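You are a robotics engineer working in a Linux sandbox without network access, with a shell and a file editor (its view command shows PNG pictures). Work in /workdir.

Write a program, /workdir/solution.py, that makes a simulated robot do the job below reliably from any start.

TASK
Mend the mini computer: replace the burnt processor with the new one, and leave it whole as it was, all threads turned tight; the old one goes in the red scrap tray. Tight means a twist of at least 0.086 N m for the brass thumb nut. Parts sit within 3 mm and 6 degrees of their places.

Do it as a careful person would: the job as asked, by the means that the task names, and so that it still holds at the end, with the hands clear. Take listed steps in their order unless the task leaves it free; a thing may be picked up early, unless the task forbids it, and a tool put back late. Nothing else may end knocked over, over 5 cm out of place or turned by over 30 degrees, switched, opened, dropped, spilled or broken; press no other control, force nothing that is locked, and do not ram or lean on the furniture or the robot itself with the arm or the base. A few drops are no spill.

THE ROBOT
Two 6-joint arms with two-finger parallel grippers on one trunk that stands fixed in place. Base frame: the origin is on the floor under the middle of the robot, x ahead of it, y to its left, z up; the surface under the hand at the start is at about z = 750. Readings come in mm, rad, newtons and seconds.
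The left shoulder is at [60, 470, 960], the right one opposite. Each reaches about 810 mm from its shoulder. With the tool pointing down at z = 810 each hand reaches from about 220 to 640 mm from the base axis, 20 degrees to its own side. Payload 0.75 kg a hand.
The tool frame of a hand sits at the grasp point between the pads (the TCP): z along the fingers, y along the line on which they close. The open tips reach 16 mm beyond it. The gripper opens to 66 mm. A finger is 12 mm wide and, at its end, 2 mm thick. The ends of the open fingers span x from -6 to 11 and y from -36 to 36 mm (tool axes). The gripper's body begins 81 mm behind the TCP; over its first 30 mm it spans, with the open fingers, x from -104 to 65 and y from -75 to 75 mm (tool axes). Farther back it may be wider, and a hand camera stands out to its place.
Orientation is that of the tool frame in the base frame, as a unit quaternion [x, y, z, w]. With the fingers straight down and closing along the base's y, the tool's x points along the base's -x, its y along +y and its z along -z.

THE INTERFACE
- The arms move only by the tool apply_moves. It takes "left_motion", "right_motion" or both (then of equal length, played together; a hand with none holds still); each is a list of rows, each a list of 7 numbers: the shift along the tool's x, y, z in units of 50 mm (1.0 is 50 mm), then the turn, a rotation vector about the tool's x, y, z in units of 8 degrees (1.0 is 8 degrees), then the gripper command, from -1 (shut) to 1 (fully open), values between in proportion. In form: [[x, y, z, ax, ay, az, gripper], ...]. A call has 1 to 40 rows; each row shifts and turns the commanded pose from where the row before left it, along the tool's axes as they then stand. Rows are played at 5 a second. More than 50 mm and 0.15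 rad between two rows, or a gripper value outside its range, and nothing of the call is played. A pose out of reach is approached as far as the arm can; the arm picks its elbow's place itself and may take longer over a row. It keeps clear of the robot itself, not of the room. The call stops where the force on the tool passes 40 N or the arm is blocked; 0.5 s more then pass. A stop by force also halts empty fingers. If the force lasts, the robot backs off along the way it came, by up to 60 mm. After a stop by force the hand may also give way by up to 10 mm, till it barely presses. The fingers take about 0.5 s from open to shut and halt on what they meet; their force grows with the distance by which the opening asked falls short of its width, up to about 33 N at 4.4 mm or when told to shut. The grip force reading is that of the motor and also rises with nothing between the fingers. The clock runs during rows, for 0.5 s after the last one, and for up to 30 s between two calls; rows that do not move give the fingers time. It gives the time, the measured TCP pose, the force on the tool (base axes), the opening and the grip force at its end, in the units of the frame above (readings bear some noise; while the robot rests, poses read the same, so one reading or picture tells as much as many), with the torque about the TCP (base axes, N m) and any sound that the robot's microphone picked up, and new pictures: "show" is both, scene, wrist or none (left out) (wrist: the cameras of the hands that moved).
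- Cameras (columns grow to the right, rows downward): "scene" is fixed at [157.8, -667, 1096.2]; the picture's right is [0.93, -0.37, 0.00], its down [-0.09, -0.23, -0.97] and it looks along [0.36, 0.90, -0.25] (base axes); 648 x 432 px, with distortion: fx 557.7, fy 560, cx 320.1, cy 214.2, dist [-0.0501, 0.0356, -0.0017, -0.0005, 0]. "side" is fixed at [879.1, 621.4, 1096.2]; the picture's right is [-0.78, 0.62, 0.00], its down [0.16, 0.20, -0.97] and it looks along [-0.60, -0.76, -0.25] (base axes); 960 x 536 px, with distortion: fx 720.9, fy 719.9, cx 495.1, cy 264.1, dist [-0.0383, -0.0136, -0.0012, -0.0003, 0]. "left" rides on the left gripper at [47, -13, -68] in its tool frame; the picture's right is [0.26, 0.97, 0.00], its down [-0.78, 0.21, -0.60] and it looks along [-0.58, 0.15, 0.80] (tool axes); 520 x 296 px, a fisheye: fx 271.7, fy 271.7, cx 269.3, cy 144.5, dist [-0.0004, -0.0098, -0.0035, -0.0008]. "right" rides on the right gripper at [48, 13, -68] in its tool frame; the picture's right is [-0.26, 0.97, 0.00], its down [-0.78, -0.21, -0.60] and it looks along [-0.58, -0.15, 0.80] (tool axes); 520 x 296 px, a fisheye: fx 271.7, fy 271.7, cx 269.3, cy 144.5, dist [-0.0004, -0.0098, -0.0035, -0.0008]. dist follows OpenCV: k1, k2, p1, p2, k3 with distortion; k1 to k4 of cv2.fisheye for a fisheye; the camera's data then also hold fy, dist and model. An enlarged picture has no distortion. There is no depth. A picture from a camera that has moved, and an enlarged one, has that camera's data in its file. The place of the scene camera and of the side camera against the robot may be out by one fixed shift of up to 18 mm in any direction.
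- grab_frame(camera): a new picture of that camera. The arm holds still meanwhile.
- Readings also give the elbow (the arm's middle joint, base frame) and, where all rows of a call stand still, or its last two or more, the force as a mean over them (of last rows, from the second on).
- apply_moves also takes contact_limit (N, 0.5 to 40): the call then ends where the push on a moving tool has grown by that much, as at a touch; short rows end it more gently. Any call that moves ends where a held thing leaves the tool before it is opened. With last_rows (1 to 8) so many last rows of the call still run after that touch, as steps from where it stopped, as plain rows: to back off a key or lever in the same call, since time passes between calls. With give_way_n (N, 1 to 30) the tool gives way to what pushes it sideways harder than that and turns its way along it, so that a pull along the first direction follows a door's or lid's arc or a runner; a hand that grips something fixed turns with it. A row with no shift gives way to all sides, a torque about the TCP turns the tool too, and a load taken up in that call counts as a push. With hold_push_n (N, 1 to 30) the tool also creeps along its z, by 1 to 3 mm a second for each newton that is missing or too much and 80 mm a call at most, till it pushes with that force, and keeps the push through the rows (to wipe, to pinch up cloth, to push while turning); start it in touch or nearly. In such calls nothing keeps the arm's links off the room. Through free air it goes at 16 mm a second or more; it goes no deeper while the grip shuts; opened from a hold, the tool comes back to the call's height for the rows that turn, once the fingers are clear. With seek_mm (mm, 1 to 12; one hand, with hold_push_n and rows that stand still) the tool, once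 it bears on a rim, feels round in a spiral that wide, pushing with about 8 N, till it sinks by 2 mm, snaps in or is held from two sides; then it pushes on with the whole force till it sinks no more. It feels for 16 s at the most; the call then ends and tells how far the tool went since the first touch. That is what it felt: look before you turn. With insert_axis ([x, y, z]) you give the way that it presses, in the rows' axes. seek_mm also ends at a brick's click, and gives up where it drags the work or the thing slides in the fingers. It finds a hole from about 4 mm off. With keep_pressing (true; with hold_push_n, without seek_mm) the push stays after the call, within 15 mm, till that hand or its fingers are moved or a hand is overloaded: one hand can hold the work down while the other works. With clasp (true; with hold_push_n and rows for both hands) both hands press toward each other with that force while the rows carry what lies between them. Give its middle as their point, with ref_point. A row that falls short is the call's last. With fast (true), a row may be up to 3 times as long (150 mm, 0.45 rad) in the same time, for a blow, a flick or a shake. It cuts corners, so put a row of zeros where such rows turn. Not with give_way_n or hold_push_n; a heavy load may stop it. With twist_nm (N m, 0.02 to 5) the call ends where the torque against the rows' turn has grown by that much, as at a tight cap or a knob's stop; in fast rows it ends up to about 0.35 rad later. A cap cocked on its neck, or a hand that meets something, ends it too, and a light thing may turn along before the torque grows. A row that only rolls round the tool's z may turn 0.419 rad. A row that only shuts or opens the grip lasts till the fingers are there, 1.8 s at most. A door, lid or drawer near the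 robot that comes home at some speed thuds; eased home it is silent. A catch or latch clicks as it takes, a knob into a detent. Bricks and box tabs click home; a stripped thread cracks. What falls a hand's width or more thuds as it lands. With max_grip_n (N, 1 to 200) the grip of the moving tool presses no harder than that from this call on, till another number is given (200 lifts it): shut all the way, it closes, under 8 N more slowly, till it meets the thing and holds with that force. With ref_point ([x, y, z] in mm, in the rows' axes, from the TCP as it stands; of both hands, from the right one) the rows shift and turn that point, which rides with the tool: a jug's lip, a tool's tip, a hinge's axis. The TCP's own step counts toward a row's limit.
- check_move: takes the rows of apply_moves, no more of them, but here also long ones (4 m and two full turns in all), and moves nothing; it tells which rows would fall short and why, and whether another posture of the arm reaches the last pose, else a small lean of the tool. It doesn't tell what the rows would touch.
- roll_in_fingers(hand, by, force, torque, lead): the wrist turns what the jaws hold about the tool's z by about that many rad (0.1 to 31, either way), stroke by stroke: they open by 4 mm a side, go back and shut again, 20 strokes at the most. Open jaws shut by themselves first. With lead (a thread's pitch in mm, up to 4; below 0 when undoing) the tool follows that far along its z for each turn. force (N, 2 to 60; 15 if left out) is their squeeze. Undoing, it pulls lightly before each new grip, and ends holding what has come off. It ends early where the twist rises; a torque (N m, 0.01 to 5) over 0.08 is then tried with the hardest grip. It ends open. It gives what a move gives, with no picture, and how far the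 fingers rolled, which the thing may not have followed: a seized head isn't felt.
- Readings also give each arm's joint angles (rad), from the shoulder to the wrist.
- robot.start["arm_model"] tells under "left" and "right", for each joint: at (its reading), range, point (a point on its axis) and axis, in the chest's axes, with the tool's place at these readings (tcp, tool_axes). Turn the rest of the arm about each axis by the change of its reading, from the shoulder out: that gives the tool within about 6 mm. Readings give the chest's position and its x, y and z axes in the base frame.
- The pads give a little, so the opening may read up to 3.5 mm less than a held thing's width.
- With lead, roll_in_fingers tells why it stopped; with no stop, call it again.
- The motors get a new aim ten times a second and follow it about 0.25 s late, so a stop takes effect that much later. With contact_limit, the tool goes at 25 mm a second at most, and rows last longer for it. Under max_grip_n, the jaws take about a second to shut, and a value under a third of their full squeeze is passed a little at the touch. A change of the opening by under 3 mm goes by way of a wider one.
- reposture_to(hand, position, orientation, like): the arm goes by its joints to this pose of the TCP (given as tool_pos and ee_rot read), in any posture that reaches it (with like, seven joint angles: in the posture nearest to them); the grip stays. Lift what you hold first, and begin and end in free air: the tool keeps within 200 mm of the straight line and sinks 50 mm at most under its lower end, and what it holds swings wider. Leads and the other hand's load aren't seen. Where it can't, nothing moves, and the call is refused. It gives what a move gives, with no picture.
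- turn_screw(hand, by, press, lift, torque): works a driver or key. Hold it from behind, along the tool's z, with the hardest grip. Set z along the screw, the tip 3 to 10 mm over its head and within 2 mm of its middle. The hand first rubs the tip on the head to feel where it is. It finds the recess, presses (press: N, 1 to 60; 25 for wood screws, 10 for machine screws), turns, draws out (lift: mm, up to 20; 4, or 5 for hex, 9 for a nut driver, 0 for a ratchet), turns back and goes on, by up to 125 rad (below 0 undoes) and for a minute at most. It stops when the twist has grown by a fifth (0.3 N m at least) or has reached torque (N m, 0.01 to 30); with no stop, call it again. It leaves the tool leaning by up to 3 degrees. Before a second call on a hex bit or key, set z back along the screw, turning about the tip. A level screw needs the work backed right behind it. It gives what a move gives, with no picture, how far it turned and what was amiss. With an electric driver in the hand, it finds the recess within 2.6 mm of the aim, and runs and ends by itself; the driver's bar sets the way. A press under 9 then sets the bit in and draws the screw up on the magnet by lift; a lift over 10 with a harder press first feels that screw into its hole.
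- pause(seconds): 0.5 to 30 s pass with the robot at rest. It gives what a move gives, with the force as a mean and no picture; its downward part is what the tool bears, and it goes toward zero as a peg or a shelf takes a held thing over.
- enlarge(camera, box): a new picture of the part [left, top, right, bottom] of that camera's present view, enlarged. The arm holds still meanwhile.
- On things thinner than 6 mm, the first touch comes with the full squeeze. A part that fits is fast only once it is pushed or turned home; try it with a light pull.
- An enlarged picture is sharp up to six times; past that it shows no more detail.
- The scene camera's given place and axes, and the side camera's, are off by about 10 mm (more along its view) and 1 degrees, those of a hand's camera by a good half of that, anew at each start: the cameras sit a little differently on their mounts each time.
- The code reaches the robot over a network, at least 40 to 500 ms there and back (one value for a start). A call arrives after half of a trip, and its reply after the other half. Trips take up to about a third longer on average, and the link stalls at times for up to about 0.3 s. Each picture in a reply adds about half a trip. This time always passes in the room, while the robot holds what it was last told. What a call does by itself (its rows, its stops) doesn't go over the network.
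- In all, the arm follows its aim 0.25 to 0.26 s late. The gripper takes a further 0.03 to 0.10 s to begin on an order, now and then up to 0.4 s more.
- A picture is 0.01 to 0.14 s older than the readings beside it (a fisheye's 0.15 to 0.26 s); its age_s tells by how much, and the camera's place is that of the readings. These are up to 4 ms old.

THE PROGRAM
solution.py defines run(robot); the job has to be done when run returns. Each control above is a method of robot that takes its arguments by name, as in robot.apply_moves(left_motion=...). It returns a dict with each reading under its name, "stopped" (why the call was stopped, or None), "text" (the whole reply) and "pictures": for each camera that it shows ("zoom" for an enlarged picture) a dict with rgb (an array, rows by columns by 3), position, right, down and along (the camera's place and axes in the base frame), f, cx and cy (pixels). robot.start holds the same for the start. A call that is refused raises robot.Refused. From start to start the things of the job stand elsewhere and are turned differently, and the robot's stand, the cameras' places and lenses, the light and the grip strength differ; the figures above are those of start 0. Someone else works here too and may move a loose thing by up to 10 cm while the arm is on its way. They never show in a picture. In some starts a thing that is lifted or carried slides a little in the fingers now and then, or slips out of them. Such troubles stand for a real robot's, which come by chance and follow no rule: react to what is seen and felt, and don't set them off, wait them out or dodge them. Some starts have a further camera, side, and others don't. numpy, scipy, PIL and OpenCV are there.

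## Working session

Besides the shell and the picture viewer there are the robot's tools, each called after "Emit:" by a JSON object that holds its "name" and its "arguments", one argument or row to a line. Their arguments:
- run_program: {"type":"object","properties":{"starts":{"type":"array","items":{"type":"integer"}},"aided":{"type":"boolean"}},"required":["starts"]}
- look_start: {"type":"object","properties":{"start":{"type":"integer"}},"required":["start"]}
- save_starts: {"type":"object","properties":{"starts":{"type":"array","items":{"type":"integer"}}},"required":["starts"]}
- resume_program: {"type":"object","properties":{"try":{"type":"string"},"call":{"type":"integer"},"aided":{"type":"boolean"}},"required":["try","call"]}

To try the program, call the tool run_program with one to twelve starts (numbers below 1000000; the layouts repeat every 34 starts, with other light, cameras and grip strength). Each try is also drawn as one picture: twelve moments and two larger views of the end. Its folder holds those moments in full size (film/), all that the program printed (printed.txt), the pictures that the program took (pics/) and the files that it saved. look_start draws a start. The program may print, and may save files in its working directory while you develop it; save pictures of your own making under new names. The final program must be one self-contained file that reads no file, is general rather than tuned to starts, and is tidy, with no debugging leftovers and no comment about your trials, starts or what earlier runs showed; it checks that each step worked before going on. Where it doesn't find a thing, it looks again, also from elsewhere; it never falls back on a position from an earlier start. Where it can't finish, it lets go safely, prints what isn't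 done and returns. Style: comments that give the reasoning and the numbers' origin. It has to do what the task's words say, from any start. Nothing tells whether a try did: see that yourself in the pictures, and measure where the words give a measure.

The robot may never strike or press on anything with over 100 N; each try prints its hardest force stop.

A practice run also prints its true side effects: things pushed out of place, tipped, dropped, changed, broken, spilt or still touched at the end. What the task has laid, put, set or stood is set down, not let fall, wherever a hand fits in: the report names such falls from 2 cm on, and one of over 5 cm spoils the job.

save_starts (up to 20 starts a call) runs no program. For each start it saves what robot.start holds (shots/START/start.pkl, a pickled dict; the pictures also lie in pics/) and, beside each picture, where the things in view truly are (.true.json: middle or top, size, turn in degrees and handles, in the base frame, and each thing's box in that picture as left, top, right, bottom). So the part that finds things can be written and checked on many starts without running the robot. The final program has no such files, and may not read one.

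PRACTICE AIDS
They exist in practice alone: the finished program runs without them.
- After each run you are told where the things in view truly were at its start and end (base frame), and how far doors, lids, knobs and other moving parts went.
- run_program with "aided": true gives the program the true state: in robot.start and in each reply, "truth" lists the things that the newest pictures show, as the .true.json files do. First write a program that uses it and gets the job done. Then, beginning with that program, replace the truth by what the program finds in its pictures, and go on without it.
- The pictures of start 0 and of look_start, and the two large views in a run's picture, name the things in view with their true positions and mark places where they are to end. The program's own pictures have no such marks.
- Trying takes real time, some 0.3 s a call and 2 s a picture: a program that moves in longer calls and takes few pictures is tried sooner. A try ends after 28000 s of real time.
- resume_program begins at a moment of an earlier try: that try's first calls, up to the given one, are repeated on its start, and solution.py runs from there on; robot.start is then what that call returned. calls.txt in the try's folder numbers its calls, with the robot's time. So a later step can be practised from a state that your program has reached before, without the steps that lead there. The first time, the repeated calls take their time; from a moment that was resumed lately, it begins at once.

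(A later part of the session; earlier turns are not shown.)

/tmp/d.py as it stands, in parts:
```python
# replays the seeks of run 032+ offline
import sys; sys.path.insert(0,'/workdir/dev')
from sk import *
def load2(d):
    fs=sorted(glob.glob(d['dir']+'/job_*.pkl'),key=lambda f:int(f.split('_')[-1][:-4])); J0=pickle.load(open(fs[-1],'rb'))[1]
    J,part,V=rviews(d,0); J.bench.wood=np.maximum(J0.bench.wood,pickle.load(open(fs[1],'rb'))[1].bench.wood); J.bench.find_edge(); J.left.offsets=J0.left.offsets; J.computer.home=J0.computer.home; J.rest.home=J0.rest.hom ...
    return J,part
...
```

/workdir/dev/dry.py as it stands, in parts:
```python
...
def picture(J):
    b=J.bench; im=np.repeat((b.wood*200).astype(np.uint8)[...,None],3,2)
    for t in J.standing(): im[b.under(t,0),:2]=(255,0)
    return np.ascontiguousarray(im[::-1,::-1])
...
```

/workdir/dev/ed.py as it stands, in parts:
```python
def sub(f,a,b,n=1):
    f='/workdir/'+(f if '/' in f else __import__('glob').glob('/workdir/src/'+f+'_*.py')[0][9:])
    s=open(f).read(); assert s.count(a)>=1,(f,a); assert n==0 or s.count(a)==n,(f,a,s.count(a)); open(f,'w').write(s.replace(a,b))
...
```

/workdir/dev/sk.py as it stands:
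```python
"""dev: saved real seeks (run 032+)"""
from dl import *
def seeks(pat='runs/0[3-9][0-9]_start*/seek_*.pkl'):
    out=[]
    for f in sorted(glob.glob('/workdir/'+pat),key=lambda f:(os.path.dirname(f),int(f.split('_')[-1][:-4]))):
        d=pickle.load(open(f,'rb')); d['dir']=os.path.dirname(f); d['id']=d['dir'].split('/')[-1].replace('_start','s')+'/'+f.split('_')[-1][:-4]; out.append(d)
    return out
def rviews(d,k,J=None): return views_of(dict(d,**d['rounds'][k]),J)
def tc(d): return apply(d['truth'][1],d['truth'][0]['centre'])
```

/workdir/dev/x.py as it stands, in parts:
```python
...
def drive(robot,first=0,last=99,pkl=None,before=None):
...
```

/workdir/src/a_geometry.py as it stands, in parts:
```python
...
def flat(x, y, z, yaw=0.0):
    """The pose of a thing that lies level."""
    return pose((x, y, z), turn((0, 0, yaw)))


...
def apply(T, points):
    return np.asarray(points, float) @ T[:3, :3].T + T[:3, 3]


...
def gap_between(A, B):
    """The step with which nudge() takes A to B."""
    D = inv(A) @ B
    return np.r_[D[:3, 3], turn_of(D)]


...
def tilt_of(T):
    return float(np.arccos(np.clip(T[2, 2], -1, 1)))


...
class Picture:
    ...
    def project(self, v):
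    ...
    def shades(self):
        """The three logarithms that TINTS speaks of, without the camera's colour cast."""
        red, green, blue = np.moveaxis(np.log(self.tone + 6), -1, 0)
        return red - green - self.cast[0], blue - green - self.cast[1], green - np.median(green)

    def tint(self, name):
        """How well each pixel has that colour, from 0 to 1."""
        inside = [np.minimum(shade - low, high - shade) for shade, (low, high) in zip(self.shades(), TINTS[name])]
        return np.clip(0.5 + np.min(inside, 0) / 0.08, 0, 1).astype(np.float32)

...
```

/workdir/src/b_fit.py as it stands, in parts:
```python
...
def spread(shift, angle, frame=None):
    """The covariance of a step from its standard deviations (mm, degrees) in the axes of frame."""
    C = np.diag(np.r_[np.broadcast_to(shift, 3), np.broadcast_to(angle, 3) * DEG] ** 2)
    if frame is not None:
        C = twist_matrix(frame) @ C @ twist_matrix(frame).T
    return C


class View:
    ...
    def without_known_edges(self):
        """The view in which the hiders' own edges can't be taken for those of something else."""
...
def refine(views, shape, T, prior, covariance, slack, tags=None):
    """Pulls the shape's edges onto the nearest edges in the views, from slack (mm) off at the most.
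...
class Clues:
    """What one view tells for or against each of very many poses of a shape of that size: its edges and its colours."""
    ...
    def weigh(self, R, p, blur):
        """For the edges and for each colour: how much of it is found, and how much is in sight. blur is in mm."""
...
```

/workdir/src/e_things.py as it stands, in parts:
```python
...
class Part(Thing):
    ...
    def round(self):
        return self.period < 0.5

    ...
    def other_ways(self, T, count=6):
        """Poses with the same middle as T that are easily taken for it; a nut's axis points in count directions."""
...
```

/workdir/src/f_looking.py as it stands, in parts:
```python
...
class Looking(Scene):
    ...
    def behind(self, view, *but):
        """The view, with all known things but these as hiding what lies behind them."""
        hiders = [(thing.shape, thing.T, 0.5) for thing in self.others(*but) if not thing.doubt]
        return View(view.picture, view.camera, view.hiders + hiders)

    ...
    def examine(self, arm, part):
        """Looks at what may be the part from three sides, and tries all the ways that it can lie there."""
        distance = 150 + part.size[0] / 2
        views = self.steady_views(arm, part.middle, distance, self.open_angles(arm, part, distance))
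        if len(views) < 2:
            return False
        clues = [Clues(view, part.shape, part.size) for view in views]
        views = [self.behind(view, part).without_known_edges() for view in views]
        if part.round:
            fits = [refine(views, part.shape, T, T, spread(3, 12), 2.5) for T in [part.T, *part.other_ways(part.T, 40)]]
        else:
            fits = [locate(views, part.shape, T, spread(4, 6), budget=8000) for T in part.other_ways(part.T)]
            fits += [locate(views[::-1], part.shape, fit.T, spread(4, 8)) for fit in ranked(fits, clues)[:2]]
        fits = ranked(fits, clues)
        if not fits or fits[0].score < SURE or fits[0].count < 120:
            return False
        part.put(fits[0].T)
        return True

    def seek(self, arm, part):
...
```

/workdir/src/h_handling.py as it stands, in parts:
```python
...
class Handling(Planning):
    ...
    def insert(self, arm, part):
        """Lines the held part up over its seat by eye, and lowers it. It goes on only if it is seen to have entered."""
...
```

```bash
cd /workdir; cat src/i_job.py; cat dev/drops.py
```

```text
# ----------------------------------------------------------------------------
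# The job
# ----------------------------------------------------------------------------

class Repair(Handling):
    """Each step goes by where the things are, so it can be begun again after a mishap."""

    def __init__(self, robot):
        super().__init__(robot)
        self.arm = self.left    # the one at work; the other keeps out of its way
        self.ready = set()      # the arms whose errors have been measured
        self.corner = None      # the corner of the socket that the yellow triangle belongs in

    def mending(self):
        parts = [self.bracket, *self.nuts, self.bar, self.sink]
        steps = [("find the computer and the new processor", self.get_ready), ("bring the computer within reach", self.bring_near)]
        steps += [(f"take out {part.name}", self.take_out, part) for part in parts]
        steps += [("note how the processor lies", self.note_corner, self.old), (f"take out {self.old.name}", self.take_out, self.old)]
        steps += [(f"put in {part.name}", self.put_in, part) for part in (self.new, self.sink, self.bar, *self.nuts)]
        steps += [(f"tighten {nut.name}", self.tighten, nut) for nut in self.nuts[::-1]]
        return steps + [(f"put in {self.bracket.name}", self.put_in, self.bracket)]

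    def tidying(self):
        return [("slide the computer back", self.slide_back), ("put the chip rest back", self.put_back, self.rest),
                (f"put {self.old.name} in the tray", self.scrap, self.old)]

    def get_ready(self):
        for arm in (self.right, self.left):
            self.learn_eye(arm)
        self.withdraw(self.right)
        self.find(self.left, self.computer, 3)
        self.calibrate(self.left, 3)
        self.survey(self.left)
        self.ready.add(self.left)
        self.computer.home, self.rest.home = self.computer.T, self.rest.T

    def switch_to(self, arm):
        """Clears the other arm out of the way, and measures this one's errors if that is still to do."""
        if arm is not self.arm:
            self.withdraw(self.arm)
            self.arm = arm
        if arm not in self.ready:
            self.calibrate(arm, 3, anchored=True)
            self.ready.add(arm)

    def spare_reach(self, T):
        return REACH - self.stud_reach(*place_of(T))[0]

    def bring_near(self):
        """Slides the computer to where the left hand can turn both nuts. The chip rest may have to make way."""
        arm, start = self.left, self.computer.T
        for margin in (8, 4, 0, -4):
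            if self.spare_reach(self.computer.T) > margin:
                break
            goal = self.work_place()
            if self.spare_reach(goal) < 20:
                better = self.work_place(but=[self.rest])
                if self.spare_reach(better) > self.spare_reach(goal) + 5:
                    goal = better
                    self.take(arm, self.rest)
                    self.set_down(arm, self.rest, lambda *both: self.parking(*both, better))
            self.slide(goal)
        if np.linalg.norm(self.computer.T[:2, 3] - start[:2, 3]) > 60:
            self.calibrate(arm, 0.7)        # the arm's errors change with its posture
        if self.spare_reach(self.computer.T) < -8:
            raise Trouble("the computer can't be brought within reach")

    def astray(self, thing, *place):
        """How far a thing is (or would be, at the place) from where it stood, 1 degree counting as 2 mm."""
        (x, y, yaw), (x0, y0, yaw0) = place or place_of(thing.T), place_of(thing.home)
        return np.hypot(x - x0, y - y0) + 2 * np.abs(wrap(yaw - yaw0)) / DEG

    def slide_back(self):
        for near in (25, 30, 35, 45):
            if self.astray(self.computer) < near:
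                return
            self.slide(self.slide_goal(lambda *place: 3 * self.astray(self.computer, *place)))
        raise Trouble("the computer isn't back in its place")

    def put_back(self, part):
        if self.astray(part) > 30:
            if part.carrier is not self.left:
                self.take(self.left, part)
            self.set_down(self.left, part, self.homing)

    def take_out(self, part):
        if part.round and self.sits(part):
            self.unscrew(self.arm, part)
        if not self.stands(part):
            self.park(self.arm, part)

    def read_corner(self, part):
        """Looks at a processor from straight above, where its yellow triangle shows whichever way it lies."""
        for distance, swing in ((150, 0), (170, 0.6), (170, -0.6)):
            self.gaze(self.arm, part.middle, distance, swing, 10 * DEG)
            view = self.view(self.arm)
            if part.carrier is self.computer:
                self.spot(view, self.computer)
            if self.spot(view, part):
                corner = self.marked_corner(view, part)
                if corner is not None:
                    return corner
        raise Trouble(f"the mark on {part.name} isn't seen")

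    def note_corner(self, part):
        self.corner = self.read_corner(part)

    def align_axes(self, part):
        """Turns the new processor's frame so that its seat is the one with the triangle where the old one's was."""
        part.local = part.local @ flat(0, 0, 0, (self.read_corner(part) - self.corner) * np.pi / 2)

    def put_in(self, part):
        arm = self.arm
        if part is self.new and (self.stands(part) or part.carrier is self.computer and tilt_of(part.T) < 4 * DEG):
            self.align_axes(part)
        if not self.sits(part) or part is self.bracket and not part.fast:
            if self.usual_grip(arm, part) is None:
                self.park(arm, part)
                if part is self.new:
                    self.align_axes(part)
            self.take(arm, part)
            self.insert(arm, part)
            if part.round:
                part.put(part.T, self.computer)
                arm.grip(part.opening)
            else:
                self.let_go(arm, part, self.computer)
            if part is self.new:
                self.align_axes(part)
        elif part.round:
            self.around_nut(arm, part)
        if part.round:
            alone = not all(map(self.sits, self.nuts))
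            self.screw_down(arm, part, 1 if alone else 2)
            part.fast = not alone
            if alone:
                self.ease_off(arm, part)
            self.leave_nut(arm, part)
        if not self.sits(part):
            raise Trouble(f"{part.name} doesn't sit in its place")

    def tighten(self, nut):
        if not nut.fast:
            self.put_in(nut)

    def in_tray(self, part):
        return part.carrier is None and np.all(np.abs(apply(inv(self.tray.T), part.middle) - (0, 0, 6)) < (32, 25, 7))

    def scrap(self, part):
        """Puts the burnt processor in the tray. Where no arm reaches both, it changes hands by way of the bench."""
        if not self.tray.known:
            self.switch_to(self.right)
            self.find(self.right, self.tray)
        if self.in_tray(part):
            return
        arm, other = sorted((self.left, self.right), key=lambda arm: max(arm.distance(self.tray.middle), REACH + 30))
        if part.carrier is other or (part.carrier is None and not self.can_take(arm, part)):
            self.switch_to(other)
            if part.carrier is not other:
                self.take(other, part)
            self.set_down(other, part, self.hand_over)
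        self.switch_to(arm)
        if part.carrier is not arm:
            self.take(arm, part)
        self.gaze(arm, self.tray.middle, 200)
        self.check(arm, part, self.tray)
        place = flat(*self.tray.T[:2, 3], self.bench.height + TRAY_FLOOR, arm.bearing(self.tray.middle) - heading(inv(self.footing(part))))
        self.travel(arm, raised(self.holding(arm, part, place), 32))
        self.check(arm, part, self.tray)
        self.lower(arm, part, pose(self.tray.T[:3, 3] - place[:3, 3] + (0, 0, TRAY_FLOOR)) @ place)
        if not self.in_tray(part):
            raise Trouble(f"{part.name} isn't in the tray")

    def can_take(self, arm, part):
        with contextlib.suppress(Trouble):
            if self.usual_grip(arm, part) is None:
                self.any_grip(arm, part)
            return arm.distance(part.middle) < REACH + 95
        return False

    def free_fingers(self, arm):
        """Opens the fingers a little and draws them back, unless they still hold their load."""
        load = self.load(arm)
        arm.run([arm.row()])
        if load and not (arm.opening == 0 and load.fits(arm.gap)):
            load.put(load.T)
            load.doubt = 60
        if self.load(arm) is None:
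            if arm.opening == 0:
                arm.grip(arm.gap + 8)
            with contextlib.suppress(Trouble):
                arm.move(backed(arm.T, 20), speed=50)

    def recover(self, part=None):
        """After a mishap: finds out anew where the computer and the part are."""
        arm = self.arm
        self.free_fingers(arm)
        if arm not in self.ready:
            return
        if self.load(arm):
            # It may have slid in the fingers, and it mustn't catch on anything when it is carried off.
            with contextlib.suppress(Trouble):
                arm.move(raised(arm.T, 20), speed=30, touching=True)
            self.see(arm, self.load(arm))
            self.set_down(arm, self.load(arm), self.parking)
        before = self.computer.T
        self.refind(arm, self.computer)
        if self.astray(self.computer, *place_of(before)) < 30 and np.linalg.norm((self.computer.T - before)[:2, 3]) > 25:
            self.computer.home = self.computer.T        # where someone else has put it, it may stay
        if self.new.carrier is self.rest and part in (None, self.new):
            self.refind(arm, self.rest)
        if part:
            self.refind(arm, part)
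        if part is self.old and self.bracket.fast:
            if self.tray.known:
                self.refind(arm, self.tray)
        elif part:
            self.bring_near()

    def attempt(self, step, *parts, tries=10):
        """Tells whether the step was done. A ValueError is what numpy makes of a view that shows nothing to fit."""
        for done in range(tries):
            try:
                if done:
                    self.recover(*parts)
                step(*parts)
                return True
            except (Trouble, ValueError, self.robot.Refused) as trouble:
                print(f"Setback: {trouble}.")
                if isinstance(trouble, Lost):
                    break
        return False

    def stand_clear(self):
        """Sets down what the hand may still hold, and takes the hand away."""
        self.free_fingers(self.arm)
        if self.load(self.arm):
            self.set_down(self.arm, self.load(self.arm), self.parking)
        self.withdraw(self.arm)


def run(robot):
    job = Repair(robot)
    left = job.mending()
    while left and job.attempt(*left[0][1:]):
        del left[0]
    left = left + job.tidying() if left else [step for step in job.tidying() if not job.attempt(*step[1:])]
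    job.attempt(job.stand_clear, tries=3)
    print("Not done: " + "; ".join(name for name, *_ in left) + "." if left else "The computer is mended.")
"""dev: induced drops, and a truth-seeded seek that saves labelled views"""
from x import *
import v as V
NAMES={'the fan bracket':'fan bracket','a thumb nut':'nut','the clamp bar':'clamp bar','the heat sink':'heat sink','the burnt processor':'burnt','the new processor':'new','the chip rest':'chip rest'}
def true_of(J,part):
    R=J.robot; c=[t for t in R.truth if t['name']=='opened mini computer']
    if c: J.tc=c[0]
    ts=[t for t in R.truth if NAMES[part.name] in t['name'] and 'centre' in t and 'tilt' in t]
    yaw=J.tc['yaw']*DEG; yaw+=np.pi*round(wrap(yaw_of(J.computer.T)-yaw)/np.pi)
    M=level(J.computer.T)@inv(flat(*J.tc['centre'][:2],750,yaw))
    if part.round:
        o=[n for n in J.nuts if n is not part][0]; ts=[t for t in ts if np.linalg.norm(apply(M,t['centre'])-o.middle)>10]
    return (ts[0],M) if ts else (None,M)
def watch_seek():
    """logs the truth beside what the real seek finds, and saves its views"""
    seek,sv,cand,exam=Repair.seek,Repair.steady_views,Repair.candidates,Repair.examine; rec=[]; seen=[]
    def view(f):
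        def g(s,arm,*a,**k):
            v=f(s,arm,*a,**k); v.picture.n=s.robot.n
            if seen and s.robot.truth and getattr(s,'tc',None):
                t,M=true_of(s,seen[0])
                if t: seen[1:]=[(t,M)]
            return v
        return g
    Repair.view=view(Repair.view)
    def sv2(s,arm,point,distance,angles):
        V=sv(s,arm,point,distance,angles); rec.append(dict(ns=[v.picture.n for v in V],cams=[v.camera for v in V],point=point,wide=distance==250)); return V
    def cand2(s,views,part,place):
        t=time.process_time(); r=cand(s,views,part,place); log('CANDS',[(brief(inv(s.computer.T)@f.T),int(tilt_of(f.T)/DEG),round(f.score,2)) for f in r[:4]],'%.1fs'%(time.process_time()-t)); return r
    def seek2(s,arm,part):
        rec.clear(); seen[:]=[part]; last=part.T; T=None; n=s.robot.n
        try: seek(s,arm,part); T=part.T; PEND[0][2].append((part.shape,T))
        finally:
            t,M=seen[1] if len(seen)>1 else (None,None); seen.clear()
            e=t and T is not None and (part.middle-apply(M,t['centre']),tilt_of(T)/DEG-t['tilt'])
            bad=e and (np.linalg.norm(e[0])>5 or abs(e[1])>12 and not(part is s.bar and t['tilt']>100))
            log('SEEK',brief(part),'rounds',len(rec),'LOST' if T is None else 'WRONG' if bad else 'ok','true',t and (apply(inv(s.computer.T)@M,t['centre']).round(),t['tilt']),'err',e and (e[0].round(1),round(e[1])))
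            pickle.dump(dict(part=s.things.index(part),rounds=list(rec),T=T,last=last,truth=(t,M),computer=s.computer.T),open('seek_%03d.pkl'%n,'wb'))
    Repair.seek,Repair.steady_views,Repair.candidates=seek2,sv2,cand2
class Dropper:
    """opens the fingers in a random row of a carry"""
    def __init__(s,J,seed):
        s.J=J; s.rng=np.random.default_rng(seed); s.left=0; s.rate=1/7; s.near=120; run=Arm.run
        def hooked(arm,rows,**k):
            load=J.load(arm)
            if not(load and s.left>0 and arm.opening==0 and len(rows)>2 and load is not J.rest and 'twist_nm' not in k and not s.busy()): return run(arm,rows,**k)
            T=arm.T
            for i,r in enumerate(rows[:-1]):
                T=nudge(T,np.r_[np.array(r[:3])*50,np.array(r[3:6])*8*DEG]); P=T@load.local; d=np.linalg.norm(P[:2,3]-J.computer.T[:2,3])
                off=np.linalg.norm(P[:2,3]-J.seat_of(load)[:2,3]); high=P[2,3]-J.seat_of(load)[2,3]
                w=(0.25*(high>load.catch-3) if off<6 else 2.0 if d<s.near else 0.6*load.round)*(P[2,3]>J.bench.height+15)
                if s.rng.random()<s.rate*w:
                    g=2*min(arm.gap+7,66)/66-1; rows=rows[:i]+[x[:6]+[g] for x in rows[i:i+3]]+[[0]*6+[g]]
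                    run(arm,rows[:40]); arm.run=lambda *a,**k:run(arm,*a,**k); arm.lose_aim()
                    try: arm.run([arm.row()])
                    finally: del arm.run
                    s.left-=1; log('DROP',load.name,'at',(inv(J.computer.T)@P)[:3,3].round(),'gap',arm.gap); return 'dropped on purpose'
            return run(arm,rows,**k)
        Arm.run=hooked
    def busy(s): return any(f.name in('comes_off',) for f in traceback.extract_stack())
def campaign(robot,plan,minutes=45,truth=True):
    t0=time.time(); J=drive(robot,0,2); watch_seek(); D=Dropper(J,int(abs(robot.start['left_tool_pos'][0])*10)); out=[]
    c=[t for t in J.robot.truth or [] if t['name']=='opened mini computer']
    J.tc=c[0] if c else None
    try:
        for step,part,n in plan(J):
            if time.time()-t0>minutes*60: break
            log('=== step',step.__name__,brief(part),'call',J.robot.n,'t',J.robot.t); D.left=n
            ok=J.attempt(loud(step),part); out.append('%s:%s%d%s'%(step.__name__[:3],brief(part)[:6],n-D.left,'' if ok else 'FAILED'))
            if not ok: break
    except Exception: print(traceback.format_exc().split('\n')[-2]); log(traceback.format_exc())
    flush(); print(*out,'sim',J.robot.t,'MB',__import__('resource').getrusage(0).ru_maxrss//1024)
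```

```bash
cd /workdir; export OMP_NUM_THREADS=1 OPENBLAS_NUM_THREADS=1; cat > /tmp/e1.py <<'EOF'
import sys; sys.path.insert(0,'/tmp'); sys.path.insert(0,'/workdir/dev')
from d import *
d=[d for d in seeks() if '142/693' in d['id']][0]
print([(r['wide'],r['point'].round(),r['ns']) for r in d['rounds']], tc(d))
J,part=load2(d)
for k,r in enumerate(d['rounds']):
    if r['wide'] or np.linalg.norm(r['point']-tc(d))>30: continue
    views=rviews(d,k)[2]
    part.put(flat(*tc(d)[:2],J.bench.height)); part.doubt=25
    clues=[Clues(view, part.shape, part.size) for view in views]
    vs=[J.behind(view, part).without_known_edges() for view in views]
    fits=[refine(vs, part.shape, T, T, spread(3, 12), 2.5) for T in [part.T, *part.other_ways(part.T, 40)]]
    poses=np.array([f.T for f in fits]); sums=sum(c.weigh(poses[:,:3,:3],poses[:,:3,3],0.7) for c in clues)[1:]
    col=np.mean(sums[:,0]/(sums[:,1]+0.1),0)
    o=np.argsort([-f.score for f in fits])[:4]
    print(k,[(round(fits[i].score,2),fits[i].count,round(col[i],2),int(tilt_of(fits[i].T)/DEG)) for i in o])
    ims=[]
    for v,c in zip(views,clues):
        px=v.picture.project(apply(inv(v.camera),tc(d))).astype(int); x,y=px; h=110
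        crop=lambda a: cv2.resize(a[max(0,y-h):y+h,max(0,x-h):x+h],(220,220))
        g=lambda a: np.repeat((a*255).astype(np.uint8)[...,None],3,2)
        ims.append(np.hstack([crop(v.picture.rgb),crop(g(v.picture.tint('yellow'))),crop(g(c.tints[0]))]))
        sh=v.picture.shades(); print(' nut',[round(float(s[y,x]),2) for s in sh],'wood',[round(float(np.median(s)),2) for s in sh],v.picture.cast)
    cv2.imwrite('/tmp/o%d.png'%k,np.vstack(ims)[...,::-1])
EOF
python /tmp/e1.py; ls /tmp/o?.png
```

```text
[(True, array([476., 234., 771.]), [695, 697, 699]), (np.False_, array([471., 233., 757.]), [701, 703, 705]), (True, array([476., 234., 771.]), [707, 709, 711, 713]), (np.False_, array([471., 233., 757.]), [715, 717, 719])] [470.53 233.13 757.16]
1 [(0.53, 429, np.float64(0.97), 6), (0.53, 431, np.float64(0.97), 7), (0.53, 431, np.float64(0.97), 7), (0.49, 428, np.float64(0.97), 13)]
 nut [0.21, -1.02, 0.6] wood [0.06, -0.1, 0.0] [-0.01  0.05]
 nut [0.19, -1.0, 0.5] wood [0.08, -0.28, 0.0] [-0.01  0.05]
 nut [0.23, -1.02, 0.22] wood [0.07, -0.24, 0.0] [-0.01  0.05]
3 [(0.68, 430, np.float64(0.97), 1), (0.66, 431, np.float64(0.97), 3), (0.66, 431, np.float64(0.97), 3), (0.62, 431, np.float64(0.97), 5)]
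 nut [0.21, -1.02, 0.61] wood [0.05, -0.09, 0.0] [-0.01  0.05]
 nut [0.2, -1.02, 0.48] wood [0.08, -0.28, 0.0] [-0.01  0.05]
 nut [0.23, -1.01, 0.21] wood [0.07, -0.23, 0.0] [-0.01  0.05]
/tmp/o1.png
/tmp/o3.png
```

View /tmp/o1.png

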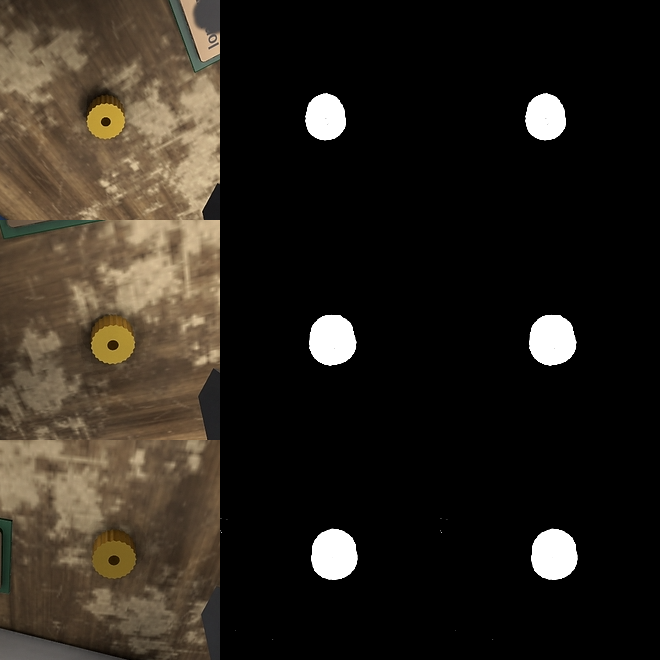

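```bash
cd /workdir; export OMP_NUM_THREADS=1 OPENBLAS_NUM_THREADS=1; cat >> /tmp/e1.py <<'EOF'
    b=fits[o[0]]
    for v in vs:
        f=refine([v],part.shape,b.T,b.T,spread(1.0,0.5),1.5); print('   one',round(f.score,2),f.count,gap_between(b.T,f.T)[:3].round(1))
EOF
python /tmp/e1.py
```

```text
[(True, array([476., 234., 771.]), [695, 697, 699]), (np.False_, array([471., 233., 757.]), [701, 703, 705]), (True, array([476., 234., 771.]), [707, 709, 711, 713]), (np.False_, array([471., 233., 757.]), [715, 717, 719])] [470.53 233.13 757.16]
1 [(0.53, 429, np.float64(0.97), 6), (0.53, 431, np.float64(0.97), 7), (0.53, 431, np.float64(0.97), 7), (0.49, 428, np.float64(0.97), 13)]
 nut [0.21, -1.02, 0.6] wood [0.06, -0.1, 0.0] [-0.01  0.05]
 nut [0.19, -1.0, 0.5] wood [0.08, -0.28, 0.0] [-0.01  0.05]
 nut [0.23, -1.02, 0.22] wood [0.07, -0.24, 0.0] [-0.01  0.05]
   one 0.78 144 [ 1.3 -0.3 -1.4]
   one 0.7 142 [ 0.3 -0.6 -1.1]
   one 0.7 143 [-1.3  0.5 -1.9]
3 [(0.68, 430, np.float64(0.97), 1), (0.66, 431, np.float64(0.97), 3), (0.66, 431, np.float64(0.97), 3), (0.62, 431, np.float64(0.97), 5)]
 nut [0.21, -1.02, 0.61] wood [0.05, -0.09, 0.0] [-0.01  0.05]
 nut [0.2, -1.02, 0.48] wood [0.08, -0.28, 0.0] [-0.01  0.05]
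 nut [0.23, -1.01, 0.21] wood [0.07, -0.23, 0.0] [-0.01  0.05]
   one 0.87 143 [ 0.  -1.  -2.1]
   one 0.85 143 [-0.9 -0.5 -1.5]
   one 0.81 144 [ 0.3  0.9 -0.9]
```

```bash
cd /workdir; export OMP_NUM_THREADS=1 OPENBLAS_NUM_THREADS=1; cat dev/ed.py; cat > /tmp/p1.py <<'EOF'
import sys; sys.path.insert(0,'/workdir/dev')
from ed import *
sub('f','''        if not fits or fits[0].score < SURE or fits[0].count < 120:
            return False
        part.put(fits[0].T)
        return True
''','''        if not fits or fits[0].count < 120:
            return False
        # The views' poses may disagree by a millimetre or two. Fitted alone each finds more, also of a wrong thing.
        T = fits[0].T
        alone = np.concatenate([refine([view], part.shape, T, T, spread(1, 0.5), 1.5).found for view in views])
        if fits[0].score < SURE and not (len(alone) and alone.mean() > SURE + 0.1):
            return False
        part.put(T)
        return True
''')
EOF
python /tmp/p1.py; python /tmp/d.py 142/ 2>&1 | tail -15
cat > solution.py <<'EOF'
import sys; sys.path.insert(0,'/workdir/dev')
from x import *
def run(robot): drive(robot)
EOF
df -h /workdir | tail -1; du -sh runs; free -m
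```

```text
def sub(f,a,b,n=1):
    f='/workdir/'+(f if '/' in f else __import__('glob').glob('/workdir/src/'+f+'_*.py')[0][9:])
    s=open(f).read(); assert s.count(a)>=1,(f,a); assert n==0 or s.count(a)==n,(f,a,s.count(a)); open(f,'w').write(s.replace(a,b))
def cut(f,start,end,new):
    f=__import__('glob').glob('/workdir/src/'+f+'_*.py')[0]; s=open(f).read(); assert s.count(start)==1,(start,s.count(start)); i=s.index(start); j=s.index(end,i) if end else len(s)
    open(f,'w').write(s[:i]+new+s[j:])
7 8
032s142/073 the fan bracket err [-0.  1.  0.] tilt 0 dt 0 n2 (was 2) 11s
032s142/153 the fan bracket err [ 0.  0. -0.] tilt 0 dt 0 n2 (was 2) 11s
032s142/254 a thumb nut err [ 0. -0.  0.] tilt 0 dt 0 n2 (was 2) 6s
032s142/361 a thumb nut err [-0.  1. -0.] tilt 0 dt 0 n2 (was 2) 6s
032s142/410 the clamp bar err [-0.  0.  1.] tilt 0 dt 1 n2 (was 2) 9s
032s142/503 the new processor LOST
032s142/645 the clamp bar err [ 0. -0.  1.] tilt 2 dt 0 n2 (was 2) 9s
032s142/693 a thumb nut err [2. 0. 2.] tilt 0 dt 6 n2 (was 4) 6s
/dev/vda        252G  9.0G   73G  12% /
7.3G	runs
               total        used        free      shared  buff/cache   available
Mem:            3984         389        3397          13         454        3595
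Swap:              0           0           0
```

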